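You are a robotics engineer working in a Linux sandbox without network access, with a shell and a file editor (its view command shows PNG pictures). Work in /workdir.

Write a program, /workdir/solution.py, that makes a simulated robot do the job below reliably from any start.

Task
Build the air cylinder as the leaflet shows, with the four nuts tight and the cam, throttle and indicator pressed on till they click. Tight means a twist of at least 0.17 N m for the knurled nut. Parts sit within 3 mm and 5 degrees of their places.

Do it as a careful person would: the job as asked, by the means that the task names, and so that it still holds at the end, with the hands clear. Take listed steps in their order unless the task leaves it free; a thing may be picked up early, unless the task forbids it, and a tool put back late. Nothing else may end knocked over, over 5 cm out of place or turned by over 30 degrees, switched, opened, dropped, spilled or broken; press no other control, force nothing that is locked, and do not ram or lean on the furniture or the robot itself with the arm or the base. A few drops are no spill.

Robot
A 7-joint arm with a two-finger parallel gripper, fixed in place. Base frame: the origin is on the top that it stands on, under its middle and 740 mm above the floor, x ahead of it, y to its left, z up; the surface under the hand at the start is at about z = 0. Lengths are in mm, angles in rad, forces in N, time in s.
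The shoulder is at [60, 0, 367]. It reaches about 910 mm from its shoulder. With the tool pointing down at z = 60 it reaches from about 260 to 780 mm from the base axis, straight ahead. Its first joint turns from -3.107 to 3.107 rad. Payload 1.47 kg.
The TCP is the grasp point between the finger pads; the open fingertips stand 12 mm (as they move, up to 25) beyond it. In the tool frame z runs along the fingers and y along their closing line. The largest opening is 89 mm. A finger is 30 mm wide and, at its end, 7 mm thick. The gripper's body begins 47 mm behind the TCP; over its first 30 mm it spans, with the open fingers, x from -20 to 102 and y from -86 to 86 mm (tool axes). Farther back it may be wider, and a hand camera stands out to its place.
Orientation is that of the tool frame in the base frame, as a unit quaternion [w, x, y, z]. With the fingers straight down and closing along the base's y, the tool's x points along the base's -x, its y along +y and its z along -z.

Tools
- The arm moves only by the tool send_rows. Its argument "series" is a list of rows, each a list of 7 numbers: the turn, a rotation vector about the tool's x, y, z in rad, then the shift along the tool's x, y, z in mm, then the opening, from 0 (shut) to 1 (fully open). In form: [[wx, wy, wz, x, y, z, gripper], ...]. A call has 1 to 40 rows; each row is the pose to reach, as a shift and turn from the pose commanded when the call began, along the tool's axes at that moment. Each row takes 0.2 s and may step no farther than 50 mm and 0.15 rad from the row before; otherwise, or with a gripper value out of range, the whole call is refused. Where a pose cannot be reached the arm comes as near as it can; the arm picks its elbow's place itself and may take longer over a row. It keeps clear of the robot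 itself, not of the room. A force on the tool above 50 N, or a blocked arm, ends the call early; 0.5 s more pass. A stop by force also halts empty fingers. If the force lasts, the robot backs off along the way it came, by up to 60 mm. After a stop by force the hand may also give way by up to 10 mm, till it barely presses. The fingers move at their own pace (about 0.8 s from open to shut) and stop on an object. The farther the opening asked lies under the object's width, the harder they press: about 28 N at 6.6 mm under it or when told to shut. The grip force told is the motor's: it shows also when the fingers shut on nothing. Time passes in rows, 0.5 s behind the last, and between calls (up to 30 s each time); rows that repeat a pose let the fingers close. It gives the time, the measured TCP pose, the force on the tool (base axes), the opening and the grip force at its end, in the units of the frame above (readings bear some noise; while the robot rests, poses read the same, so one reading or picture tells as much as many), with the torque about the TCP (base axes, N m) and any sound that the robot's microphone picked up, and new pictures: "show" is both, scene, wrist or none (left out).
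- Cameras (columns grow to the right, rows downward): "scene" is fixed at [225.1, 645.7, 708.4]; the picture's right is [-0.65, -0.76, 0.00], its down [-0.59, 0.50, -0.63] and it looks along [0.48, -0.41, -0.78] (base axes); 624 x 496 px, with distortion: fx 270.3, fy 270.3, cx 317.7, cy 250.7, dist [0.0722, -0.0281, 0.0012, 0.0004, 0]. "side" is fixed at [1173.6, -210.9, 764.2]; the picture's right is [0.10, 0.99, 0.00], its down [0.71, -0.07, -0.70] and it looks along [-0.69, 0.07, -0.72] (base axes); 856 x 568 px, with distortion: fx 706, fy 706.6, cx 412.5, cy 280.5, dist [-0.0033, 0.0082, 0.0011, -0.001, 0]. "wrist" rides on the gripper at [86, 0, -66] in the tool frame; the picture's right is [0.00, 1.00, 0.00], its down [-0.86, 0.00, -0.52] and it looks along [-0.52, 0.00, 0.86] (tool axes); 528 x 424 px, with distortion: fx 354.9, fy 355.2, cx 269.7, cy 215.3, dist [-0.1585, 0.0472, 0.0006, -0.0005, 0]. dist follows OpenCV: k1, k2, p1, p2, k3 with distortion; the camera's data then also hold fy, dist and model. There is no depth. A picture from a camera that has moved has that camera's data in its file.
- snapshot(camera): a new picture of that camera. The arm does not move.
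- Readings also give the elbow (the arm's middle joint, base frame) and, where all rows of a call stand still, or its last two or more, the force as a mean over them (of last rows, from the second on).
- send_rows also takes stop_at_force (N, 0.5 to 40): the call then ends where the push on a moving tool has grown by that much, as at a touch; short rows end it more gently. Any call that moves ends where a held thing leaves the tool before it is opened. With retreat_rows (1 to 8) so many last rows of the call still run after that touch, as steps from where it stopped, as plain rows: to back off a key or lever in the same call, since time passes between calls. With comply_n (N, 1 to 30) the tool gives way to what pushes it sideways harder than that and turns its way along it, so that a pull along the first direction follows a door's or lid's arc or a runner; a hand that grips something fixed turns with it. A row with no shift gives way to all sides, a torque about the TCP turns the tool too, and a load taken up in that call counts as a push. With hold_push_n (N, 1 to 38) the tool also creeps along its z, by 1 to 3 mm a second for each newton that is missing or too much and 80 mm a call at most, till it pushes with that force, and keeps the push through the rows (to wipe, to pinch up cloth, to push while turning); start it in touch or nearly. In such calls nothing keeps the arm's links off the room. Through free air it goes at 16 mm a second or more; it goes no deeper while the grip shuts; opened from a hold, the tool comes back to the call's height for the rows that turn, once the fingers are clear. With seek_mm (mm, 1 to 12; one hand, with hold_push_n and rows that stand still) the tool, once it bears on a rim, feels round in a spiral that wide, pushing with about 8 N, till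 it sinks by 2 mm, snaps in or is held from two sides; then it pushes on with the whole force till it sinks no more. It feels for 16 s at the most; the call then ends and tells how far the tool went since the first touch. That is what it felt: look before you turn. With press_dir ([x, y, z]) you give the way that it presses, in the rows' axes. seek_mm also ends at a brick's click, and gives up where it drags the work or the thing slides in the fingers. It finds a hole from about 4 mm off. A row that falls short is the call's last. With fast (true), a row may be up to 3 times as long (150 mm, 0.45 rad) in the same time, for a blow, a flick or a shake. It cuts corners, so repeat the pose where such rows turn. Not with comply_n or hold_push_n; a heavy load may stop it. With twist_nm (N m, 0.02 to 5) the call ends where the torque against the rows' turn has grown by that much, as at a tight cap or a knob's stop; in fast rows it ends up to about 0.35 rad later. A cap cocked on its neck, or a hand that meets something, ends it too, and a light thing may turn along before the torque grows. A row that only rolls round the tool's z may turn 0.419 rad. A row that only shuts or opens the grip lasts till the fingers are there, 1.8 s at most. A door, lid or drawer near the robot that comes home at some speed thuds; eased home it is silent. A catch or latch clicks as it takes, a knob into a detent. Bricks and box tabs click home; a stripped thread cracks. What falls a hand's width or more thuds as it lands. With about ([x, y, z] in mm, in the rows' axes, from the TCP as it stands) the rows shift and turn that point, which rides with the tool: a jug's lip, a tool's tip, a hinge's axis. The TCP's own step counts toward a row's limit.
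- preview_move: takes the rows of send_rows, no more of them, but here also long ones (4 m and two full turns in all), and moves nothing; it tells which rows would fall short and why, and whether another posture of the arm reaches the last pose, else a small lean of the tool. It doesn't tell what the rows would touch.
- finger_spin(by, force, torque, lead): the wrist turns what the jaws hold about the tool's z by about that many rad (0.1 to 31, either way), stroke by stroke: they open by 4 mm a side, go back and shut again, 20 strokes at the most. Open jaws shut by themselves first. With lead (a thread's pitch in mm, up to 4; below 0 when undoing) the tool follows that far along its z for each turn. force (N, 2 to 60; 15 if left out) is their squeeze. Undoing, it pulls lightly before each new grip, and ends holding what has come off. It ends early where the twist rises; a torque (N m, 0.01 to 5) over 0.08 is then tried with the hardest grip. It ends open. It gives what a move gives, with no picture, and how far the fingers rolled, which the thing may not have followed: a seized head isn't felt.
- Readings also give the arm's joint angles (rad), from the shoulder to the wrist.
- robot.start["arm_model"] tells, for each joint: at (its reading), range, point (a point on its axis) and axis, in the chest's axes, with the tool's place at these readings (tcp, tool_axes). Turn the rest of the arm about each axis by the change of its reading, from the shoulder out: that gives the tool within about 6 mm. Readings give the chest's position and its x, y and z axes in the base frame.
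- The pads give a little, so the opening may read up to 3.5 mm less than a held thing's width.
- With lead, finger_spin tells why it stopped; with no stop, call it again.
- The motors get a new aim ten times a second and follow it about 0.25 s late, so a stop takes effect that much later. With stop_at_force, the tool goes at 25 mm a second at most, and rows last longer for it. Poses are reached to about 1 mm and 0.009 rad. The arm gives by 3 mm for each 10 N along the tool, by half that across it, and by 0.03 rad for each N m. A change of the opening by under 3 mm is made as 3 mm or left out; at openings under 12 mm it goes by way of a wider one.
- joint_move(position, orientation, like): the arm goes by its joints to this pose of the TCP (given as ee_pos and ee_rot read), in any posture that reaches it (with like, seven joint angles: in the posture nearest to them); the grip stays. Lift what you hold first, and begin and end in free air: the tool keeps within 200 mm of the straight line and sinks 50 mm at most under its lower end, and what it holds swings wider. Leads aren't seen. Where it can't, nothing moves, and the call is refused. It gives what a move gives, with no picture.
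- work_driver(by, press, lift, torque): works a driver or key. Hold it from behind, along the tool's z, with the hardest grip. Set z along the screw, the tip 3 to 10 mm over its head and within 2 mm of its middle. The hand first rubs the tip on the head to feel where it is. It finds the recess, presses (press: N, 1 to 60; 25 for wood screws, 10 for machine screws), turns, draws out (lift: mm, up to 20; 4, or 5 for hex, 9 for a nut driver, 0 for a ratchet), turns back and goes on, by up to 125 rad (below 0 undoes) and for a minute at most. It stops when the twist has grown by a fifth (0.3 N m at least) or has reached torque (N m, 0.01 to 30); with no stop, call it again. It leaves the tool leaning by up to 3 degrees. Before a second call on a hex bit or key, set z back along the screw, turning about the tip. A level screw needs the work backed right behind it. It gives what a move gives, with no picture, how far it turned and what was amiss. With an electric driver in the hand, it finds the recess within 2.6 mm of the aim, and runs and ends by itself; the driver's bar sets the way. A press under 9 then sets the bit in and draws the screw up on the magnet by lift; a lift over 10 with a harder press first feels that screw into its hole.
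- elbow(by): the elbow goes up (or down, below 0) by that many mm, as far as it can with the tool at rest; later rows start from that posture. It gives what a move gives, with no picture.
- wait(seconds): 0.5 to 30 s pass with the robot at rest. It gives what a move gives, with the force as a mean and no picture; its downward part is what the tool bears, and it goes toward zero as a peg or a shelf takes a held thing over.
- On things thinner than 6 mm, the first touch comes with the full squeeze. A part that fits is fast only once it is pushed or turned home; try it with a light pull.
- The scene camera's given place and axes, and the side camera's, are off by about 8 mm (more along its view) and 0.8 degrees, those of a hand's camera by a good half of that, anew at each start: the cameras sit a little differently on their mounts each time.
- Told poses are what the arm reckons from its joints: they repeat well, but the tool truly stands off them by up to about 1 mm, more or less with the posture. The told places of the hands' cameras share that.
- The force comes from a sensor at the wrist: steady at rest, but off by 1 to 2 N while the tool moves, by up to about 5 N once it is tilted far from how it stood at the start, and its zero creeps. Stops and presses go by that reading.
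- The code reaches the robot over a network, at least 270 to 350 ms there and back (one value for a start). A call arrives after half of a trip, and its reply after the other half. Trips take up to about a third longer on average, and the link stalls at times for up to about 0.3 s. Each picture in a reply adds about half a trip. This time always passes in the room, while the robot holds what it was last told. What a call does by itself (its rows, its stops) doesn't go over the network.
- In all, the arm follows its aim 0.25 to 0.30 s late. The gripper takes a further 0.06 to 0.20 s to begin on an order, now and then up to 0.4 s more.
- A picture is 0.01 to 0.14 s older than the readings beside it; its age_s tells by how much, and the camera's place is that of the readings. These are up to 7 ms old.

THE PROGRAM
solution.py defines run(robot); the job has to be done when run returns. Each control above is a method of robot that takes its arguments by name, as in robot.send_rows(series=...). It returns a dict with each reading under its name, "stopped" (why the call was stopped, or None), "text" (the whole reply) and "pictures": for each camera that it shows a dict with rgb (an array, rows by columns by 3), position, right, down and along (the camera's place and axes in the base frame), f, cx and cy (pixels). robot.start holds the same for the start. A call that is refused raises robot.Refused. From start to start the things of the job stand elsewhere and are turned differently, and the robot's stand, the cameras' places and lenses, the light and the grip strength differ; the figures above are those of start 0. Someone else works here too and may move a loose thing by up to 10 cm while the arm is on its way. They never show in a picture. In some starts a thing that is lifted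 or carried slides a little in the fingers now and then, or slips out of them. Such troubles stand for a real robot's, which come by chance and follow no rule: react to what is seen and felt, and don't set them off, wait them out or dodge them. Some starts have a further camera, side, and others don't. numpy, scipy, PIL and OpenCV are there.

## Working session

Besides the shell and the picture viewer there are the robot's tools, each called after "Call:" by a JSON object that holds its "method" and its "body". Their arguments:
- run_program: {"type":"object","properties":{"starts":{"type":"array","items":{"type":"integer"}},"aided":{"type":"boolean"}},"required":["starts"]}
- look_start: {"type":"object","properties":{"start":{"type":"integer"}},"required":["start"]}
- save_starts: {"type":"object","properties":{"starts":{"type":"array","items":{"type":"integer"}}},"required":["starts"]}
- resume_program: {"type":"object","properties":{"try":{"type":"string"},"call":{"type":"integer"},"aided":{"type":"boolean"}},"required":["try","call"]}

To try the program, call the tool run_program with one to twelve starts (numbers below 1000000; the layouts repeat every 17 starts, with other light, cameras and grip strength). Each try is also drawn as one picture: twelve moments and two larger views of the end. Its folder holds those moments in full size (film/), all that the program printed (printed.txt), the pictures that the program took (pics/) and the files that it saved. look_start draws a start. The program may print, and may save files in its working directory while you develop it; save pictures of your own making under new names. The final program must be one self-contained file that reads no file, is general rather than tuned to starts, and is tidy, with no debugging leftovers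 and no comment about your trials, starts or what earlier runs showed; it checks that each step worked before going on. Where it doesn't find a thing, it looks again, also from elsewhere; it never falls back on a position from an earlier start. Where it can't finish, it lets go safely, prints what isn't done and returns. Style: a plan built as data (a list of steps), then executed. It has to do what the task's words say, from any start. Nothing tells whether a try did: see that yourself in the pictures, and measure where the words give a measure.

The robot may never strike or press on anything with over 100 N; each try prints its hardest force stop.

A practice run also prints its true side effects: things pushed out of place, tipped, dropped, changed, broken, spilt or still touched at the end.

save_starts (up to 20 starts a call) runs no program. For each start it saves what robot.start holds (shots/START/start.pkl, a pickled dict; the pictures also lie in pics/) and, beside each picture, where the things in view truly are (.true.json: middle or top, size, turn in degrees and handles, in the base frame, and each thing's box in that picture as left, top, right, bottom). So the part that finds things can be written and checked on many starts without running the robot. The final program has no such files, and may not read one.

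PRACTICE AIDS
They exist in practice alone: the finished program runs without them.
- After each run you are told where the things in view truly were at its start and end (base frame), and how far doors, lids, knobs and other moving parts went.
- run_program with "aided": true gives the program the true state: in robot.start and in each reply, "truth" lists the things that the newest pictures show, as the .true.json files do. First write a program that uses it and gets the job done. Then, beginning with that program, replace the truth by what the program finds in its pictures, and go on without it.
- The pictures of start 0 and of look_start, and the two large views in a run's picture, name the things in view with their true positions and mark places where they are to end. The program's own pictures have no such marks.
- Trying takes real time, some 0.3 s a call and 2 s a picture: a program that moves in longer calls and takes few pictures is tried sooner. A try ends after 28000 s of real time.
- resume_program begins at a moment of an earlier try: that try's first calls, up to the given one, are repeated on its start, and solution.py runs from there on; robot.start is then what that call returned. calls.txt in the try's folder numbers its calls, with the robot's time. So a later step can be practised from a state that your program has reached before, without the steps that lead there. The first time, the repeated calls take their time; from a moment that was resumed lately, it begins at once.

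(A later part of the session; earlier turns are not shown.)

View /workdir/runs/032_start300/film.png

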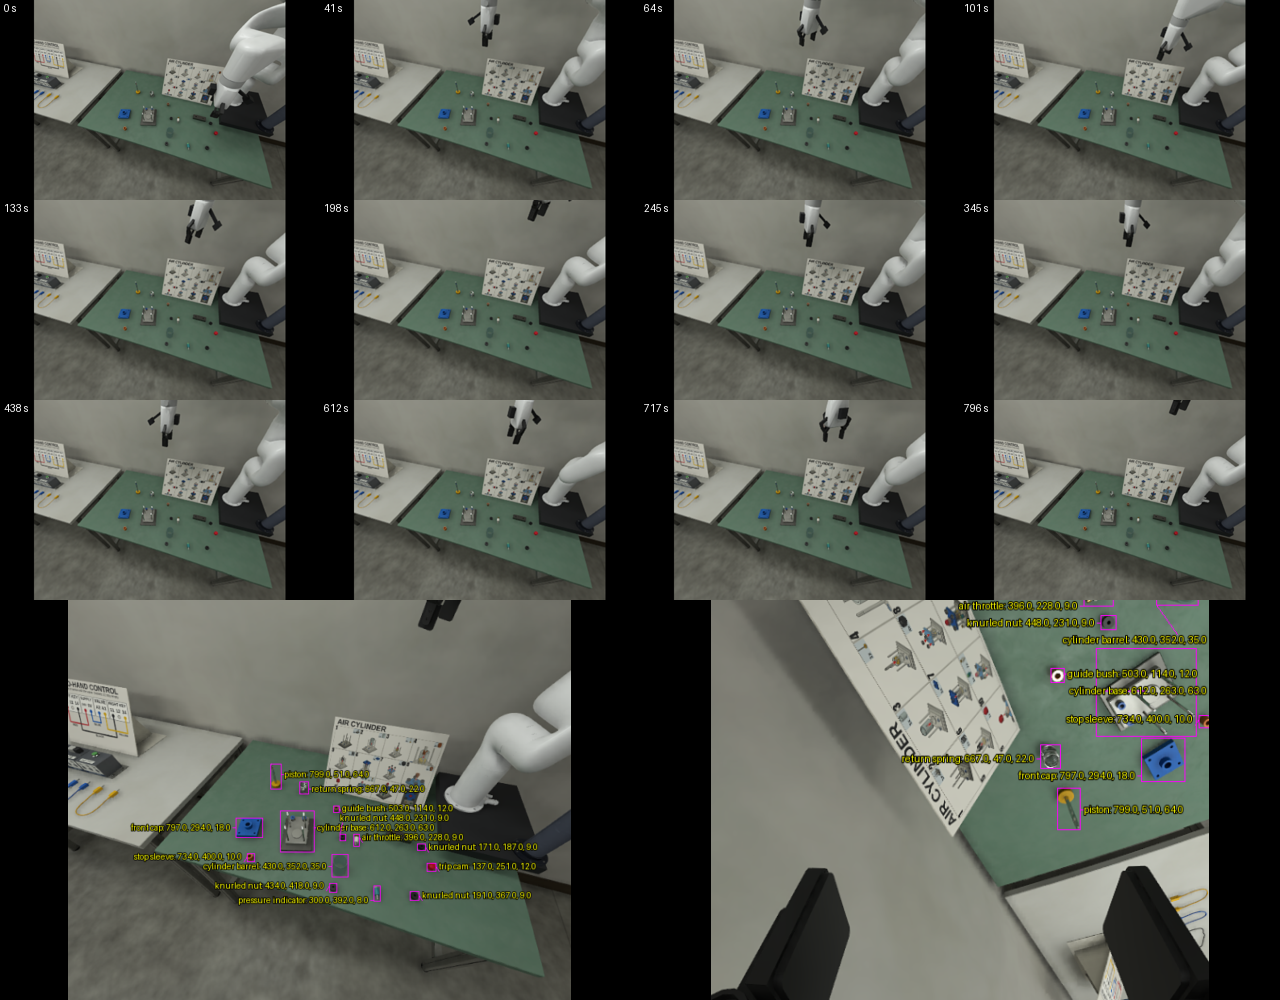

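```bash
cd /workdir; cat src/p1_geom.py src/p2_shape.py src/p3_view.py
```

```text
"""Builds the air cylinder of the leaflet, guided by the wrist camera and the force sensor.

Lengths are in mm, angles in rad, forces in N and twists in N m. A pose is a 4 x 4 matrix in the
robot's base frame. A part's own frame has its origin in the middle of its foot and z along its axis.
"""
import contextlib
import functools
import itertools
import math
from dataclasses import dataclass, field, replace

import cv2
import numpy as np
from scipy.optimize import least_squares
from scipy.spatial.transform import Rotation

# ---------------------------------------------------------------- poses

UP = np.array([0.0, 0.0, 1.0])
QUARTER = math.pi / 2


def unit(v):
    v = np.asarray(v, float)
    return v / np.linalg.norm(v)


def wrap(angle):
    return (angle + math.pi) % math.tau - math.pi


def heading(v):
    return math.atan2(v[1], v[0])


def toward(angle):
    return np.array([math.cos(angle), math.sin(angle), 0.0])


def apart(a, b):
    """The level distance between two points."""
    return math.hypot(a[0] - b[0], a[1] - b[1])


def frame(at=(0, 0, 0), turn=(0, 0, 0)):
    """A pose from a place and a rotation vector or matrix."""
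    pose = np.eye(4)
    turn = np.array(turn, float)
    pose[:3, :3] = turn if turn.ndim == 2 else cv2.Rodrigues(turn)[0]
    pose[:3, 3] = at
    return pose


def twist(x):
    return frame(x[:3], x[3:6])


def planar(x, y, yaw=0.0, z=0.0):
    return frame((x, y, z), (0, 0, yaw))


def flat(pose):
    """The pose on the table that is nearest to a pose."""
    return planar(*pose[:2, 3], heading(pose[:3, 0]))


def inverse(pose):
    back = pose[:3, :3].T
    return frame(-back @ pose[:3, 3], back)


def apply(pose, points):
    return np.asarray(points, float) @ pose[:3, :3].T + pose[:3, 3]


def rotvec(pose):
    return Rotation.from_matrix(pose[:3, :3]).as_rotvec()


def squared_up(columns):
    return Rotation.from_matrix(np.column_stack(columns)).as_matrix()


def shifted(pose, by):
    return frame(by) @ pose


def raised(pose, by):
    return shifted(pose, UP * by)


def blend(a, b, share):
    step = inverse(a) @ b
    return a @ frame(step[:3, 3] * share, rotvec(step) * share)


def alike(a, b, shift=15, turn=0.25):
    step = inverse(a) @ b
    return np.linalg.norm(step[:3, 3]) < shift and np.linalg.norm(rotvec(step)) < turn


def tilt_of(pose):
    return math.acos(np.clip(pose[2, 2], -1, 1))


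def hand_pose(at, yaw, pitch=0.0):
    """Fingers down, camera side towards yaw; a positive pitch raises the camera side."""
    x = toward(yaw) * math.cos(pitch) + UP * math.sin(pitch)
    z = toward(yaw) * math.sin(pitch) - UP * math.cos(pitch)
    return frame(at, np.column_stack([x, np.cross(z, x), z]))


def yaw_and_pitch(pose):
    yaw = heading(pose[:3, 1]) + QUARTER
    return wrap(yaw), math.atan2(pose[:3, 2] @ toward(yaw), -pose[2, 2])


# ---------------------------------------------------------------- shapes

def circle(x, y, z, r, count):
    a = np.linspace(0, math.tau, count, endpoint=False)
    return np.c_[x + r * np.cos(a), y + r * np.sin(a), z + 0 * a]


class Shape:
    """The edges of a thing that show in pictures, and the solids that it is made of."""

    def __init__(self, rings=(), walls=(), lines=(), cylinders=(), boxes=()):
        self.cylinders = np.reshape(cylinders, (-1, 5)).astype(float)  # x, y, z0, z1, r
        self.boxes = np.reshape(boxes, (-1, 3, 2)).astype(float)       # low and high of x, y, z
        self.hulls = [np.vstack([circle(x, y, z, r, 16) for z in (z0, z1)]) for x, y, z0, z1, r in self.cylinders]
        self.hulls += [np.array(list(itertools.product(*box))) for box in self.boxes]
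        self.corners = np.vstack(self.hulls)
        points, tangents = [np.zeros((0, 3))], [np.zeros((0, 3))]
        for x, y, z, r in rings:
            points.append(circle(x, y, z, r, int(10 + 2 * r)))
            tangents.append(np.cross(UP, points[-1] - (x, y, z)) / r)
        for a, b in np.array(list(lines), float):
            count = int(3 + min(np.linalg.norm(b - a) / 5, 25))
            points.append(np.linspace(a, b, count + 2)[1:-1])
            tangents.append(np.tile(unit(b - a), (count, 1)))
        levels = [(x, y, z, r, side) for x, y, z0, z1, r in walls for side in (-1, 1)
                  for z in np.linspace(z0, z1, int(5 + (z1 - z0) / 6))[1:-1]]
        self.levels = np.reshape(levels, (-1, 5))
        self.points = np.vstack(points)
        self.tangents = np.vstack(tangents + [np.tile(UP, (len(levels), 1))])

    def edges(self, eye):
        """Points on the edges, with the outlines of round walls as seen from eye."""
        x, y, z, r, side = self.levels.T
        dx, dy = eye[0] - x, eye[1] - y
        a = np.arctan2(dy, dx) + side * np.arccos(r / np.maximum(np.hypot(dx, dy), r))
        return np.vstack([self.points, np.c_[x + r * np.cos(a), y + r * np.sin(a), z]])

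    def hides(self, eye, points, grow):
        """Which points lie behind the solids, these grown by a margin."""
        ray = points - eye
        ray[np.abs(ray) < 1e-9] = 1e-9
        hidden = np.zeros(len(points), bool)
        for x, y, z0, z1, r in self.cylinders:
            off = eye[:2] - (x, y)
            a, b = (ray[:, :2] ** 2).sum(1), ray[:, :2] @ off
            root = np.sqrt(np.maximum(b * b - a * (off @ off - (r + grow) ** 2), 0))
            ends = (np.array([[z0 - grow], [z1 + grow]]) - eye[2]) / ray[:, 2]
            hidden |= (np.maximum(np.maximum((-b - root) / a, ends.min(0)), 0)
                       < np.minimum(np.minimum((root - b) / a, ends.max(0)), 1))
        for box in self.boxes:
            ends = ((box + (-grow, grow)).T - eye)[:, None] / ray
            hidden |= np.maximum(ends.min(0).max(1), 0) < np.minimum(ends.max(0).min(1), 1)
        return hidden


def rectangle(x0, x1, y0, y1, z):
    corners = [(x0, y0, z), (x1, y0, z), (x1, y1, z), (x0, y1, z)]
    return list(zip(corners, corners[1:] + corners[:1]))


def turned(steps, rings=()):
    """A turned part from its steps (z0, z1, radius) and further rings (z, radius)."""
    rings = [(z, r) for z0, z1, r in steps for z in (z0, z1)] + list(rings)
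    steps = [(0, 0, *step) for step in steps]
    return Shape(rings=[(0, 0, z, r) for z, r in rings], walls=steps, cylinders=steps)


# In the frame of the cylinder's base, z is the cylinder's axis and the ports lie towards -y.
AXIS = (0, 0)
RODS = [(-28, 28), (28, -28), (28, 28), (-28, -28)]
THROTTLE_PORT, INDICATOR_PORT = (-22, -62), (22, -62)
PORTS = [THROTTLE_PORT, INDICATOR_PORT]
BLOCK_TOP, PORT_TOP, ROD_TOP = 29, 46, 126

BASE = Shape(
    rings=[(*port, PORT_TOP, 8) for port in PORTS] + [(*rod, ROD_TOP, 2.2) for rod in RODS]
    + [(*THROTTLE_PORT, PORT_TOP, 4.8), (*INDICATOR_PORT, PORT_TOP, 3.8), (*AXIS, 32.6, 19.3)],
    walls=[(*rod, BLOCK_TOP, 113, 2.7) for rod in RODS] + [(*port, BLOCK_TOP, 41, 8.5) for port in PORTS],
    lines=rectangle(-54.5, 54.5, -84.5, 54.5, 7.6) + rectangle(-38, 38, -78, 38, 27.8),
    cylinders=[(*rod, BLOCK_TOP, ROD_TOP, 2.8) for rod in RODS]
    + [(*port, BLOCK_TOP, PORT_TOP, 8) for port in PORTS] + [(*AXIS, BLOCK_TOP, 32.6, 19.3)],
    boxes=[(-54.5, 54.5, -84.5, 54.5, 0, 7.6), (-38, 38, -78, 38, 7.6, 27.8)])

CAP = Shape(
    rings=[(*AXIS, 35, 14), (*AXIS, 35, 8.3), (*AXIS, 19, 14)] + [(*rod, 19, 3.65) for rod in RODS],
    walls=[(*AXIS, 19, 35, 14)],
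    lines=rectangle(-38, 38, -38, 38, 5) + rectangle(-38, 38, -38, 38, 19),
    cylinders=[(*AXIS, 19, 35, 14), (*AXIS, 0, 5, 19.5)], boxes=[(-38, 38, -38, 38, 5, 19)])

HOLDER = Shape(lines=rectangle(-45, 45, -16, 16, 18) + rectangle(-45, 45, -16, 16, 0),
               boxes=[(-45, 45, -16, 16, 0, 18)])

# The leaflet stands on its x axis and leans back along y, towards the wall.
LEAFLET = Shape(boxes=[(-212, 212, 15 * k, 195, 0, 30 * (k + 1)) for k in range(9)])
SHEET = Shape(lines=itertools.pairwise([(-210, 133, 265), (-210, 0, 1), (0, 0, 1), (210, 0, 1),
                                        (210, 133, 265), (-210, 133, 265)]),
              boxes=[(-200, 200, 140, 190, 0, 2)])
WALL = Shape(boxes=[(-1500, 1500, 0, 900, 0, 900)])

# The robot and a post stand on a plate that overhangs a round pedestal.
PEDESTAL = Shape(cylinders=[(0, 0, 0, 70, 112), (60, 0, 100, 370, 62), (-105, 165, 100, 1200, 28)])
PLATE = Shape(boxes=[(-135, 135, -140, 220, 68, 100)])


@dataclass(frozen=True)
class Grip:
    station: float          # the place on the part's axis that comes between the pads
    width: float


@dataclass(frozen=True)
class Kind:
    shape: Shape
    height: float
    colours: tuple          # of the shape's solids; it is first looked for by the first
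    tilts: tuple = (0,)     # of its axis, in degrees, at which it can rest: the usual first, on its side last
    grips: tuple = ()
    tips: float = None      # where the fingertips are when it is set in place from straight above
    count: int = 1

    def resting(self, at, yaw, tilt):
        """Its pose when it rests on the level of at, with its middle above at and leaning towards yaw."""
        pose = planar(0, 0, yaw) @ frame(turn=(0, tilt, 0))
        x, y, _ = apply(pose, UP * self.height / 2)
        return shifted(pose, np.subtract(at, (x, y, apply(pose, self.shape.corners)[:, 2].min())))


KINDS = {
    "holder": Kind(HOLDER, 18, ("grey",)),
    "cap": Kind(CAP, 35, ("blue",) * 3, (0, 180, 90), (Grip(14, 76), Grip(31, 28)), 8),
    "piston": Kind(turned([(0, 16, 19.5), (16, 118, 5), (118, 126.7, 3.4)]), 128, ("yellow", None, None), (0, 89, 98.3),
                   (Grip(50, 10), Grip(75, 10), Grip(105, 10)), 92),
    "cam": Kind(turned([(0, 14, 11), (14, 23, 6)]), 23, ("red",) * 2, (0, 180, 90),
                (Grip(9, 22), Grip(15, 22), Grip(3, 22)), 3),
    "sleeve": Kind(turned([(0, 20, 10)], [(20, 5.7)]), 20, ("orange",), (0, 90), (Grip(11, 20), Grip(16, 20)), 7),
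    "barrel": Kind(turned([(0, 70, 23.5)], [(70, 20)]), 70, ("glass",), (0, 90), (Grip(40, 47), Grip(55, 47)), 48),
    "indicator": Kind(turned([(13.2, 33.4, 8), (0, 13.2, 2.9), (33.4, 36.7, 6.5)], [(41, 2.3)]), 41,
                      ("teal", "grey", None), (90,), (Grip(27, 16),)),
    "throttle": Kind(turned([(13.5, 35.4, 8.55), (0, 13.5, 4), (40.7, 48, 5.9)]), 48, ("grey", "grey", "brass"), (90,),
                     (Grip(28, 17),)),
    "bush": Kind(turned([(14, 24, 11), (0, 14, 7.85)], [(24, 5.5)]), 24, ("bronze",) * 2, (0, 180, 77, 90),
                 (Grip(19, 22), Grip(23, 22), Grip(15, 22)), 14),
    "spring": Kind(turned([(1, 42, 17.6)], [(42, 15.6)]), 43, ("grey",), (0, 90), (Grip(24, 36),), 26),
    "nut": Kind(turned([(5.2, 17, 10.9), (0, 5.2, 6.3)], [(0, 3.5), (17, 3.5)]), 17, ("dark",) * 2, (0, 180, 47, 90),
                (Grip(11, 22), Grip(16, 22), Grip(6.5, 22)), 7, count=4),
}

MAX_GAP = 88.9


def fingertips(gap):
    """How far the fingertips stand beyond the TCP; the jaws swing on 55 mm links."""
    return math.sqrt(55 ** 2 - (gap / 2 - 9) ** 2) - 29.8


def finger_boxes(gap, tip):
    layers = [(16, 7, 0, 40), (11, 13, 6, 45), (14, 19, 38, 55), (10, 44, 52, 80)]
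    return [(-wide, wide, *sorted((side * gap / 2, side * (gap / 2 + thick))), tip - top, tip - foot)
            for wide, thick, foot, top in layers for side in (-1, 1)]


@functools.cache
def hand_points(gap, shut_to=None):
    """Points on the hand and its camera; with shut_to the fingers are as long as they get in shutting."""
    boxes = finger_boxes(gap, fingertips(gap if shut_to is None else shut_to)) + [
        (-22, 22, -55, 55, -77, -47), (-31, 31, -55, 55, -120, -77), (-41, 41, -50, 50, -160, -120),
        (-57, -30, -22, 22, -128, -78), (68, 117, -28, 28, -110, -55), (35, 80, -10, 10, -138, -95),
        (-46, 46, -46, 46, -295, -160)]
    points = []
    for box in np.reshape(boxes, (-1, 3, 2)).astype(float):
        grid = np.array(list(itertools.product(*(np.linspace(a, b, int((b - a) / 8) + 2) for a, b in box))))
        points.append(grid[np.isin(grid[:, 0], box[0]) | (grid[:, 2] == box[2, 1])])
    return np.vstack(points)


EMPTY_HAND = np.vstack([hand_points(gap) for gap in (0, 45, MAX_GAP)])


# ---------------------------------------------------------------- pictures

TOLD_MOUNT = frame((86, 0, -66), squared_up([(0, 1, 0), (-0.8557, 0, -0.5175), (-0.5175, 0, 0.8557)]))
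TABLE_GREEN = np.array([105, 128, 107], np.float32)

# A colour is a range of warmth, of greenness and of lightness, as logarithms of ratios to the table's colour.
COLOURS = {
    "table": ((-0.05, 0.05), (-0.045, 0.06), (-1.2, 0.7)),
    "glass": ((-0.3, -0.055), (-0.1, 0.08), (-0.9, 0.15)),
    "blue": ((-9, -0.45), (-0.5, 0.07), (-1.6, 1)),
    "teal": ((-9, -0.35), (0.1, 9), (-1.3, 1)),
    "red": ((0.4, 9), (-9, -0.45), (-9, 1)),
    "yellow": ((0.45, 9), (0.1, 9), (-9, 1)),
    "brass": ((0.3, 9), (-0.08, 9), (-1.5, 1)),
    "orange": ((0.75, 9), (-0.42, 0.13), (-9, 1)),
    "bronze": ((0.22, 0.9), (-0.35, 0.14), (-1.6, 1)),
    "grey": ((-0.15, 0.25), (-0.3, -0.045), (-9, 1.3)),
    "dark": ((-0.08, 0.25), (-0.3, -0.04), (-9, -0.3)),
    "white": ((-0.15, 0.25), (-0.3, -0.08), (0.05, 1.3)),
}


class Camera:
    """What is learnt of the wrist camera: how it sits on the hand, and how it renders the table's green."""

    def __init__(self):
        self.mount = TOLD_MOUNT
        self.offsets, self.greens = [], []

    def view(self, picture, tcp, gap):
        axes = squared_up([picture["right"], picture["down"], picture["along"]])
        tool = frame(picture["position"], axes) @ inverse(TOLD_MOUNT)
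        self.offsets.append(tcp - tool[:3, 3])
        samples = picture["rgb"][::4, ::4].reshape(-1, 3).astype(np.float32)
        red, green, blue = samples.T
        samples = samples[(green > 1.1 * red) & (green > 1.05 * blue) & (green > 50)]
        if len(samples) > 400 or not self.greens:
            self.greens.append(np.median(samples, axis=0) if len(samples) else TABLE_GREEN)
        cast = np.median([seen / seen[1] for seen in self.greens[:12]], axis=0)
        return View(self, picture, shifted(tool, np.median(self.offsets, axis=0)), gap, cast * self.greens[-1][1])


class View:
    """A picture of the wrist camera, with the pose of the tool that it was taken from."""

    def __init__(self, camera, picture, tool, gap, green):
        self.camera, self.tool, self.green = camera, tool, green
        self.lens = np.array([[picture["f"], 0, picture["cx"]], [0, picture["fy"], picture["cy"]], [0, 0, 1]])
        self.dist = np.array(picture["dist"], float)
        self.image = cv2.GaussianBlur(picture["rgb"].astype(np.float32), (0, 0), 0.6)
        self.size = self.image.shape[1::-1]
        self.fingers = Shape(boxes=finger_boxes(gap, fingertips(gap)))
        self.masks = {}

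    @property
    def pose(self):
        return self.tool @ self.camera.mount

    def tones(self):
        balanced = cv2.GaussianBlur(self.image, (0, 0), 0.8) * (TABLE_GREEN / self.green)
        red, green, blue = np.log((balanced + 6) / (TABLE_GREEN + 6)).transpose(2, 0, 1)
        return np.dstack([red - blue, green - (red + blue) / 2, green])

    def shows(self, colour):
        """Which pixels have a colour."""
        if colour not in self.masks:
            self.masks[colour] = cv2.inRange(self.tones, *np.array(COLOURS[colour], float).T) > 0
        return self.masks[colour]

    def glare(self):
        """Which pixels are too bright to tell their colour."""
        return self.image.max(2) > 248

    def clear_of(self, solids, level=0):
        """Which pixels show a level past the fingers and these solids."""
        grid = np.dstack(np.meshgrid(*(np.arange(1.5, count, 4) for count in self.size)))
        eye, points = self.pose[:3, 3], self.onto(grid, level + 4)
        hidden = np.zeros(len(points), bool)
        for shape, pose in [(self.fingers, self.tool), *solids]:
            key = shape, pose.tobytes(), eye.tobytes(), level
            if key not in self.masks:
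                self.masks[key] = shape.hides(apply(inverse(pose), eye), apply(inverse(pose), points), 2.5)
            hidden |= self.masks[key]
        coarse = hidden.reshape(grid.shape[:2]).view(np.uint8)
        return cv2.resize(coarse, self.size, interpolation=cv2.INTER_NEAREST) == 0

    def pixels(self, points):
        """Where points in the camera's frame show."""
        x, y = (points[:, :2] / np.maximum(points[:, 2:], 1)).T
        k1, k2, p1, p2, k3 = self.dist
        r = np.minimum(x * x + y * y, 2)
        gain = 1 + r * (k1 + r * (k2 + r * k3))
        return np.c_[x * gain + 2 * p1 * x * y + p2 * (r + 2 * x * x),
                     y * gain + 2 * p2 * x * y + p1 * (r + 2 * y * y)] @ self.lens[:2, :2] + self.lens[:2, 2]

    def project(self, points):
        return self.pixels(apply(inverse(self.pose), points))

    def scale(self, point):
        """Pixels to the millimetre at a point."""
        return self.lens[0, 0] / np.linalg.norm(point - self.pose[:3, 3])

    def sees(self, points):
        """Which points are in the picture and not behind a finger."""
        local = apply(inverse(self.pose), points)
        u, v = self.pixels(local).T
        columns, rows = self.size
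        return ((local[:, 2] > 20) & (u > 3) & (u < columns - 4) & (v > 3) & (v < rows - 4)
                & ~self.fingers.hides(self.camera.mount[:3, 3], apply(self.camera.mount, local), 0.7))

    def onto(self, pixels, z):
        """Where the rays through these pixels meet the level z."""
        flat = cv2.undistortPoints(np.reshape(pixels, (-1, 1, 2)).astype(float), self.lens, self.dist)[:, 0]
        rays, eye = np.c_[flat, np.ones(len(flat))] @ self.pose[:3, :3].T, self.pose[:3, 3]
        return eye + rays * ((z - eye[2]) / np.minimum(rays[:, 2], -0.05))[:, None]

    def outline(self, shape, pose):
        """The pixels of a shape's edge points."""
        local = inverse(self.pose) @ pose
        return self.pixels(apply(local, shape.edges(inverse(local)[:3, 3])))

    def find_edges(self, shape, pose, reach, others=()):
        """Look across each edge of a shape for the nearest strong change of colour."""
        eye = self.pose[:3, 3]
        own_eye = apply(inverse(pose), eye)
        own = shape.edges(own_eye)
        points = apply(pose, own)
        seen = self.sees(points) & ~shape.hides(own_eye, own, -0.3)
        for other, place in others:
            seen &= ~other.hides(apply(inverse(place), eye), apply(inverse(place), points), 0.3)
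        at = self.project(points)
        along = self.project(apply(pose, own + 0.1 * shape.tangents)) - at
        along /= np.linalg.norm(along, axis=1, keepdims=True) + 1e-9
        across = along[:, ::-1] * (1, -1)
        steps = np.arange(-reach - 1, reach + 1.01, 0.25)
        grid = at[:, None] + across[:, None] * steps[:, None]
        profile = np.mean([cv2.remap(self.image, (grid + k * along[:, None]).astype(np.float32), None,
                                     cv2.INTER_CUBIC, borderMode=cv2.BORDER_REPLICATE) for k in (-1, 0, 1)], 0)
        slope = np.linalg.norm(profile[:, 4:] - profile[:, :-4], axis=2)
        before, here, after, steps = slope[:, :-2], slope[:, 1:-1], slope[:, 2:], steps[3:-3]
        merit = here * ((here >= before) & (here > after)) * np.exp(-(steps / reach) ** 2)
        best = np.arange(len(at)), merit.argmax(1)
        bend = np.minimum(before[best] - 2 * here[best] + after[best], -1e-6)
        offset = steps[best[1]] + np.clip(0.125 * (before[best] - after[best]) / bend, -0.25, 0.25)
        weight = seen * (merit[best] > 0) * np.clip((here[best] - 2.5) / 8, 0, 1)
        return at + across * offset[:, None], across, weight, seen


@dataclass
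class Fit:
    x: np.ndarray
    match: float            # share of the visible edge points that lie on an edge of the picture
    count: int              # visible edge points


def fit(sightings, guess, spread, reaches=(6, 4, 2.5, 1.5), others=()):
    """Adjust x till the shapes of sightings(x), each (view, shape, pose), lie on the pictures' edges."""
    x = guess = np.array(guess, float)
    stiffness = np.diag(0.25 / np.square(spread))
    nudges = np.diag(np.minimum(spread, 1) * 1e-3)
    for reach in reaches:
        found = [view.find_edges(shape, pose, reach, others) for view, shape, pose in sightings(x)]
        target, across, weight, seen = (np.concatenate(column) for column in zip(*found))

        def misses(at):
            drawn = np.vstack([view.outline(shape, pose) for view, shape, pose in sightings(at)])
            return ((drawn - target) * across).sum(1)

        miss = misses(x)
        slopes = np.column_stack([(misses(x + nudge) - miss) / nudge.sum() for nudge in nudges])
        step = np.zeros(len(x))
        for scale in np.maximum(0.6 * reach * 0.8 ** np.arange(10), 0.4):
            trust = weight / (1 + ((miss + slopes @ step) / scale) ** 2) ** 2
            step = -np.linalg.solve(slopes.T @ (slopes * trust[:, None]) + stiffness,
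                                    slopes.T @ (trust * miss) + stiffness @ (x - guess))
        x = x + step
    close = np.abs(miss + slopes @ step) < 0.7
    return Fit(x, float((weight * close).sum() / max(seen.sum(), 1)), int(seen.sum()))
```

```bash
cd /workdir; cat src/p4_find.py src/p5_arm.py
```

```text
# ---------------------------------------------------------------- the table

class Terrain:
    """The height of what stands at each place of the table, all things widened by a margin."""

    CORNER, SIZE = np.array([-300, -1100]), (2200, 1500)

    def __init__(self, solids, margin):
        self.heights = np.zeros(self.SIZE, np.int16)
        hulls = [apply(pose, hull) for shape, pose in solids for hull in shape.hulls]
        for hull in sorted(hulls, key=lambda points: points[:, 2].max()):
            outline = cv2.convexHull(np.rint(hull[:, :2] - self.CORNER).astype(np.int32))
            top = round(hull[:, 2].max())
            cv2.fillConvexPoly(self.heights, outline, top)
            cv2.polylines(self.heights, [outline], True, top, 2 * margin)

    def height(self, points):
        x, y = np.clip(np.rint(points[:, :2] - self.CORNER).astype(int), 0, np.array(self.SIZE[::-1]) - 1).T
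        return self.heights[y, x]

    def depth(self, points):
        """How far the points would have to rise to be clear of everything."""
        return float((self.height(points) - points[:, 2]).max())


@dataclass(eq=False)
class Thing:
    name: str
    pose: np.ndarray
    lost: bool = False      # then the pose tells where to begin looking
    merit: float = 0        # how surely it was seen
    failed: list = field(default_factory=list)  # poses of the hand that did not get hold of it
    rests: list = field(default_factory=list)   # poses in which it has been put down

    @property
    def kind(self):
        return KINDS[self.name]

    @property
    def middle(self):
        return apply(self.pose, UP * self.kind.height / 2)

    @property
    def level(self):
        """The height of what it rests on."""
        return round(apply(self.pose, self.kind.shape.corners)[:, 2].min())

    @property
    def lying(self):
        return math.sin(tilt_of(self.pose)) > 0.2

    @property
    def upended(self):
        return tilt_of(self.pose) > 3


class Table:
    """What is known of the things on the table."""

    def __init__(self):
        self.fixtures = [(PEDESTAL, np.eye(4))]
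        self.base = None
        self.built = []     # the steps whose parts are in their places
        self.loose = []
        self.outline = None

    def build(self, part, step):
        self.loose.remove(part)
        self.built.append(step)

    def unbuild(self, step):
        self.built.remove(step)
        self.loose.append(Thing(step.name, self.base @ step.seat, lost=True))

    def assembly(self, base):
        return [(BASE, base)] + [(KINDS[step.name].shape, base @ step.seat) for step in self.built]

    def solids(self, without=None, assembly=True, plate=True):
        solids = self.fixtures + [(thing.kind.shape, thing.pose) for thing in self.loose
                                  if thing is not without and not thing.lost]
        if assembly and self.base is not None:
            solids += self.assembly(self.base)
        return solids + [(PLATE, np.eye(4))] * plate

    def inside(self, point):
        """How far a point is from the table's edge."""
        return cv2.pointPolygonTest(self.outline, (float(point[0]), float(point[1])), True)


# ---------------------------------------------------------------- finding things

MIN_OVERLAP, MIN_MATCH = 0.42, 0.33     # of its colours and of its edges, for a thing to count as seen


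def nudged(kind, pose, x):
    """A pose shifted along the table and turned about the thing's middle."""
    middle = frame(apply(pose, UP * kind.height / 2))
    return middle @ planar(*x) @ inverse(middle) @ pose


def rested(kind, pose):
    """The nearest pose in which a part rests on the table."""
    tilt = math.radians(min(kind.tilts, key=lambda degrees: abs(math.radians(degrees) - tilt_of(pose))))
    yaw = heading(pose[:3, 2] if math.sin(tilt) > 0.2 else pose[:3, 0] * math.cos(tilt))
    return kind.resting(apply(pose, UP * kind.height / 2) * (1, 1, 0), yaw, tilt)


def refine(kind, pose, views, spread, lift=0.001):
    """Fit a resting part's place and turn to pictures; gives the pose and how well the edges match."""
    turns = kind.shape.boxes.size or math.sin(tilt_of(pose)) > 0.2
    found = fit(lambda x: [(view, kind.shape, nudged(kind, pose, x)) for view in views], np.zeros(4),
                (spread, spread, spread / 20 if turns else 1e-4, lift), (2.5 * spread, 1.5 * spread, 2, 1.5))
    return nudged(kind, pose, found.x), found.match


def closed(mask, radius):
    disc = cv2.getStructuringElement(cv2.MORPH_ELLIPSE, (2 * math.ceil(radius) + 1,) * 2)
    return cv2.morphologyEx(mask.view(np.uint8), cv2.MORPH_CLOSE, disc)


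def middle_of(pixels):
    """The middle of the area that pixels span."""
    sums = cv2.moments(cv2.convexHull(pixels.astype(np.float32)))
    return np.array([sums["m10"], sums["m01"]]) / max(sums["m00"], 1e-9)


def patches(view, mask, z, least, most):
    """The middles, in pixels, of a mask's patches that measure from least to most across at the level z."""
    joined = closed(mask, min(2 * view.scale(view.onto(view.lens[:2, 2], z)[0]), 6))
    for outline in cv2.findContours(joined, cv2.RETR_LIST, cv2.CHAIN_APPROX_SIMPLE)[0]:
        if cv2.contourArea(cv2.convexHull(outline)) > 12 and cv2.contourArea(outline, True) < 0:
            middle = middle_of(outline)
            if least < 2 * cv2.minEnclosingCircle(outline)[1] / view.scale(view.onto(middle, z)[0]) < most:
                yield middle


def overlap(view, clear, kind, pose):
    """How well a thing at a pose covers the patch of its colours, from 0 to 1; None if it is mostly hidden."""
    local = inverse(view.pose) @ pose
    hulls = [apply(local, hull) for hull in kind.shape.hulls]
    if min(hull[:, 2].min() for hull in hulls) < 25:
        return None
    drawn, scale = [view.pixels(hull) for hull in hulls], view.scale(pose[:3, 3])
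    low, high = np.rint(np.vstack(drawn).min(0) - 6 * scale), np.vstack(drawn).max(0) + 6 * scale
    if (high < 0).any() or (low > view.size).any():
        return None
    solids = np.full((high - low).astype(int)[::-1], -1, np.int16)
    for k in np.argsort([-np.linalg.norm(hull.mean(0)) for hull in hulls]):
        cv2.fillConvexPoly(solids, cv2.convexHull(np.rint(8 * (drawn[k] - low)).astype(np.int32)), int(k), shift=3)

    def window(mask):
        shift = np.c_[np.eye(2), -low]
        return cv2.warpAffine(mask.view(np.uint8), shift, solids.shape[::-1], flags=cv2.INTER_NEAREST) > 0

    counted, painted = window(clear), np.array([*kind.colours, ""], str)[solids]
    if counted[painted == kind.colours[0]].mean() < 0.55:
        return None
    shares = []
    for colour in dict.fromkeys(filter(None, kind.colours)):
        own = painted == colour
        shown = closed(window(view.shows(colour)) | own & window(view.glare), min(2 * scale, 6)) > 0
        judged = counted & (own | (solids < 0))
        if (own & counted).sum() > 5:
            shares.append((own & shown & judged).sum() / ((own | shown) & judged).sum())
    return float(np.average(shares, weights=(2, 1)[:len(shares)])) if shares else None


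def guesses(view, clear, name, tilts, level, fits):
    """For each patch of a kind's colour, the resting poses that cover it best."""
    kind = KINDS[name]
    coloured = np.vstack([hull for hull, colour in zip(kind.shape.hulls, kind.colours) if colour == kind.colours[0]])
    centre = (coloured.min(0) + coloured.max(0)) / 2
    across = 2 * np.linalg.norm(coloured - centre, axis=1).max()
    for pixel in patches(view, view.shows(kind.colours[0]) & clear, level + 10, 0.45 * across, 1.4 * across + 12):
        for tilt in np.radians(tilts):
            lying, rated = math.sin(tilt) > 0.2, []
            for yaw in np.arange(24) * math.tau / 24 if lying or kind.shape.boxes.size else [0.0]:
                pose = kind.resting(UP * level, yaw, tilt)
                middle = apply(pose, centre)
                target = view.onto(pixel, middle[2])[0]
                pose = shifted(pose, target - middle)
                pose = shifted(pose, target - view.onto(middle_of(view.project(apply(pose, coloured))), middle[2])[0])
                if fits(Thing(name, pose)):
                    rated.append((overlap(view, clear, kind, pose) or 0, yaw, pose))
            rated.sort(key=lambda one: -one[0])
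            reverse = [one for one in rated if lying and abs(wrap(one[1] - rated[0][1])) > 2.6]
            yield from (pose for share, _, pose in rated[:1] + reverse[:1] if share > 0.35)


def find(name, views, solids, fits, tilts, levels=(0,)):
    """The things of a kind that show past these solids, the surest first; fits tells where one can be."""
    kind, found = KINDS[name], []
    for level in levels:
        clears = {view: view.clear_of(solids, level) for view in views}
        guessed = [(view, pose) for view in views for pose in guesses(view, clears[view], name, tilts, level, fits)]
        for view, pose in guessed:
            pose, _ = refine(kind, pose, [view], 2.0)
            shares = {other: overlap(other, clear, kind, pose) for other, clear in clears.items()}
            shares = {other: share for other, share in shares.items() if share is not None}
            share = np.mean(list(shares.values()) or 0)
            if share > MIN_OVERLAP:
                pose, match = refine(kind, pose, list(shares), 1.5, 3.0 if level else 0.001)
                usual = abs(tilt_of(pose) - math.radians(kind.tilts[0])) < 0.1
                if match > MIN_MATCH:
                    merit = share + 0.5 * match + 0.05 * usual - 0.1 * bool(level) - 0.15 / len(shares)
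                    found.append(Thing(name, pose, merit=merit))
                    found[-1].info = np.round((merit, share, match, len(shares)), 2)  # DEV
    things = []
    for thing in sorted(found, key=lambda one: -one.merit):
        if all(apart(thing.middle, other.middle) > 18 for other in things):
            things.append(thing)
    return things


def bases_in(view, near=None, built=()):
    """The poses of the base that go with a pair of blue ports, or lie about near, with their fits; best first."""
    tops = [view.onto(pixel, PORT_TOP)[0] for pixel in patches(view, view.shows("blue"), PORT_TOP, 9, 26)]
    poses = [] if near is None else [near @ planar(x, y) for x in (-5, 0, 5) for y in (-5, 0, 5)]
    for a, b in itertools.permutations(tops, 2):
        if abs(apart(a, b) - 44) < 6:
            poses.append(planar(*a[:2], heading(b - a)) @ planar(*np.negative(THROTTLE_PORT)))
    fits = [fit(lambda x: [(view, BASE, pose @ twist(x))], np.zeros(6), (5, 5, 4, 0.01, 0.01, 0.05), (8, 5, 3, 2),
                [(shape, pose @ seat) for shape, seat in built]) for pose in poses]
    return sorted(((found.match, pose @ twist(found.x)) for found, pose in zip(fits, poses) if found.count > 120),
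                  key=lambda one: -one[0])


CELL = 5                # of the plan of the table


def from_above(views, colour):
    """For each cell of the table's plan, the share of the views that show a colour there."""
    x, y = np.meshgrid(*(np.arange(0, count, CELL) + start for count, start in zip(Terrain.SIZE[::-1], Terrain.CORNER)))
    cells = np.c_[x.ravel(), y.ravel(), np.zeros(x.size)]
    votes, voters = np.zeros((2, *x.shape), np.float32)
    for view in views:
        pixels = view.project(cells).reshape(*x.shape, 2).astype(np.float32)
        clear = view.clear_of([])
        votes += cv2.remap((clear & view.shows(colour)).view(np.uint8), pixels, None, cv2.INTER_NEAREST)
        voters += cv2.remap(clear.view(np.uint8), pixels, None, cv2.INTER_NEAREST)
    return votes / np.maximum(voters, 1)


def find_outline(views):
    """The corners of the green table, or None."""
    green = (from_above(views, "table") > 0.6).view(np.uint8)
    green = cv2.morphologyEx(green, cv2.MORPH_OPEN, np.ones((7, 7), np.uint8))
    pieces = cv2.findContours(green, cv2.RETR_EXTERNAL, cv2.CHAIN_APPROX_SIMPLE)[0]
    if not pieces:
        return None
    return (cv2.boxPoints(cv2.minAreaRect(max(pieces, key=cv2.contourArea))) * CELL + Terrain.CORNER).astype(np.float32)


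def find_leaflet(views, outline):
    """The leaflet's pose, from its foot: a long white edge within the table, with green before and beside it."""
    within = cv2.fillConvexPoly(np.zeros(np.array(Terrain.SIZE) // CELL, np.uint8),
                                np.rint((outline - Terrain.CORNER) / CELL).astype(np.int32), 1)
    plan = cv2.erode(within, np.ones((9, 9), np.uint8)) * (from_above(views, "white") - from_above(views, "table"))
    grid = np.dstack([*np.meshgrid(*[np.arange(-260, 261, CELL)] * 2), np.zeros((105, 105))])
    best = []
    for yaw in np.radians(np.arange(0, 360, 4)):
        x, y, _ = (grid @ planar(0, 0, yaw)[:3, :3]).transpose(2, 0, 1)
        sheet = (abs(x) < 210) & (y > 0) & (y < 40)
        around = (abs(x) < 245) & (y > -30) & (y < 20) & ~sheet
        _, merit, _, cell = cv2.minMaxLoc(cv2.filter2D(plan, -1, sheet / sheet.sum() - around / around.sum()))
        best.append((merit, *(np.multiply(cell, CELL) + Terrain.CORNER), yaw))
    merit, *place = max(best)
    rough = planar(*place)
    fits = [fit(lambda x: [(view, SHEET, rough @ planar(*x)) for view in views],
                (along, 0, 0), (15, 8, 0.04), (10, 6, 3, 2)) for along in (-20, 0, 20)]
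    found = max(fits, key=lambda one: one.match)
    note("leaflet", merit, found)  # DEV
    return rough @ planar(*found.x) if merit > 0.9 else None


def wall_behind(leaflet, outline):
    """The pose of the wall, which runs along the table's edge behind the leaflet."""
    middle = outline.mean(0)
    edges = [(a + b) / 2 - middle for a, b in zip(outline, np.roll(outline, 1, axis=0))]
    back = max(edges, key=lambda edge: unit(edge) @ leaflet[:2, 1])
    return planar(*(middle + back), heading(back) - QUARTER)


# ---------------------------------------------------------------- the arm

class Trouble(Exception):
    """A step did not go as it should."""


class Kinematics:
    """Foretells the arm's posture; like the arm itself, it turns the joints as little as it can."""

    LINK = np.vstack([circle(0, 0, -58 * math.cos(a), 58 * math.sin(a), 10) for a in (0.3, 0.9, QUARTER)])

    def __init__(self, start):
        model, chest = start["arm_model"], np.array(start["chest position"])
        self.zero, self.limits = np.array(model["at"]), np.array(model["range"]) + (0.07, -0.07)
        self.limits[3, 0] = 0.45  # short of a straight elbow
        self.points = np.array(model["point"]) + chest
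        self.axes = np.array([unit(axis) for axis in model["axis"]])
        self.tool = frame(model["tcp"] + chest, squared_up(model["tool_axes"]))
        self.shoulder = self.points[1] * (1, 1, 0)

    def forward(self, joints):
        """The tool's pose, and a point and the axis of each joint."""
        turn, shift, points, axes = np.eye(3), np.zeros(3), [], []
        for point, axis, angle in zip(self.points, self.axes, joints - self.zero):
            points.append(turn @ point + shift)
            axes.append(turn @ axis)
            turn = turn @ cv2.Rodrigues(axis * angle)[0]
            shift = points[-1] - turn @ point
        return frame(shift, turn) @ self.tool, np.array(points), np.array(axes)

    def solve(self, pose, joints=None):
        """Joint angles for a pose, near the given ones or with the elbow up; None if out of reach."""
        if joints is None:
            swing = heading(apply(pose, -247 * UP) - self.shoulder)
            joints = np.array([swing, 0.3, 0, 1.7, 0, 1.2, wrap(swing - yaw_and_pitch(pose)[0])])
        for _ in range(25):
            joints = np.clip(joints, *self.limits.T)
            tool, points, axes = self.forward(joints)
            miss = np.r_[pose[:3, 3] - tool[:3, 3], 300 * cv2.Rodrigues(pose[:3, :3] @ tool[:3, :3].T)[0][:, 0]]
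            if np.abs(miss).max() < 0.3:
                return joints
            slopes = np.c_[np.cross(axes, tool[:3, 3] - points), 300 * axes].T
            step = slopes.T @ np.linalg.solve(slopes @ slopes.T + 20 * np.eye(6), miss)
            joints = joints + step * min(1, 0.5 / np.abs(step).max())
        return None

    def forearm(self, joints):
        """Points on the underside of the forearm, the wrist and the elbow. Both joints bulge to one side."""
        _, points, axes = self.forward(joints)
        link = [points[5] - axes[4] * back for back in range(0, 330, 40)]
        wrist = [middle - 33 * axes[5] for middle in link[:3]] + [points[6] - 97 * axes[6]]
        elbow = [points[3] - side * axes[3] for side in (0, 40, 80)]
        elbow += [link[-1] - 60 * axes[3], link[-2] - 35 * axes[3]]
        return np.vstack([middle + self.LINK for middle in link + wrist + elbow])

    def polar(self, pose):
        """A hand pose as radius, azimuth, height, yaw from the azimuth, and pitch."""
        yaw, pitch = yaw_and_pitch(pose)
        azimuth = heading(pose[:3, 3] - self.shoulder)
        return np.array([apart(pose[:3, 3], self.shoulder), azimuth, pose[2, 3], wrap(yaw - azimuth), pitch])

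    def from_polar(self, polar):
        radius, azimuth, height, roll, pitch = polar
        return hand_pose(self.shoulder + radius * toward(azimuth) + height * UP, azimuth + roll, pitch)


class Arm:
    """Moves to poses in the base frame, and keeps the latest readings."""

    def __init__(self, robot):
        self.robot = robot
        self.kinematics = Kinematics(robot.start)
        self.camera = Camera()
        self.clicks = 0
        self.opening = MAX_GAP
        self.read(robot.start)
        self.aim = self.pose    # the pose that the arm was last told

    def read(self, reply):
        w, x, y, z = reply["ee_rot"]
        self.pose = frame(reply["ee_pos"], Rotation.from_quat([x, y, z, w]).as_matrix())
        self.joints = np.array(reply["joint angles"])
        self.force = np.array(reply["force"])
        self.gap = reply["finger_gap"]
        self.stopped = reply["stopped"] or ""
        self.clicks += any(sound in (reply.get("heard") or "") for sound in ("snap", "click"))

    def command(self, control, **arguments):
        try:
            self.read(control(**arguments))
        except self.robot.Refused as refusal:
            raise Trouble(f"a move was refused: {refusal}") from refusal

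    def row(self, pose):
        step = inverse(self.aim) @ pose
        return [*rotvec(step).tolist(), *step[:3, 3].tolist(), self.opening / MAX_GAP]

    def follow(self, poses, opening=None, **options):
        """Pass through poses, one a row. True if nothing stopped the arm."""
        if opening is not None:
            self.opening = min(opening, MAX_GAP)
        for first in range(0, len(poses), 40):
            some = poses[first:first + 40]
            self.command(self.robot.send_rows, series=[self.row(pose) for pose in some], **options)
            aim = frame(some[-1][:3, 3], rotvec(some[-1]))
            miss = inverse(aim) @ self.pose
            if self.stopped or np.linalg.norm(miss[:3, 3]) > 8 or np.linalg.norm(rotvec(miss)) > 0.08:
                self.aim = self.pose
                return False
            self.aim = blend(aim, self.pose, 0.3) if np.linalg.norm(self.force) < 2.5 else aim
        return True

    def go(self, pose, step=30.0, rest=0, **options):
        """Go straight to a pose."""
        way = inverse(self.aim) @ pose
        count = math.ceil(max(np.linalg.norm(way[:3, 3]) / step, np.linalg.norm(rotvec(way)) / 0.12, 1))
        return self.follow([blend(self.aim, pose, k / count) for k in range(1, count + 1)] + [pose] * rest, **options)

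    def roll(self, angle, step=0.4, **options):
        """Turn about the tool's own axis; a positive angle drives a right-hand thread in."""
        angles = np.linspace(0, angle, math.ceil(abs(angle) / step) + 1)
        return self.follow([self.aim @ planar(0, 0, a) for a in angles], **options)

    def jaws(self, opening):
        self.follow([self.aim] * 2, opening)

    def seek(self, width, force):
        """Feel round for the hole under the held part, and push the part down into it."""
        self.command(self.robot.send_rows, series=[self.row(self.aim)] * 5, seek_mm=width, hold_push_n=force,
                     press_dir=(-self.aim[2, :3]).tolist())
        self.aim = self.pose

    def twist_home(self, torque):
        """Turn what the jaws hold with the hardest grip, and open them. True if it bore the torque."""
        self.command(self.robot.finger_spin, by=1.0, force=28, torque=torque)
        self.aim, self.opening = self.pose, self.gap
        return "torque asked" in self.stopped

    def unfold(self, pose):
        """Take up the plainest posture, at a pose nearby. The hand needs free air all round."""
        x, y, z, w = Rotation.from_matrix(pose[:3, :3]).as_quat().tolist()
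        try:
            self.command(self.robot.joint_move, position=pose[:3, 3].tolist(), orientation=[w, x, y, z],
                         like=self.kinematics.solve(pose).tolist())
        except Trouble:
            note("REFUSED joint_move", self.joints)  # DEV
            self.command(self.robot.elbow, by=300)
        self.aim = self.pose

    def look(self):
        return self.camera.view(self.robot.snapshot(camera="wrist")["pictures"]["wrist"], self.pose[:3, 3], self.gap)
```

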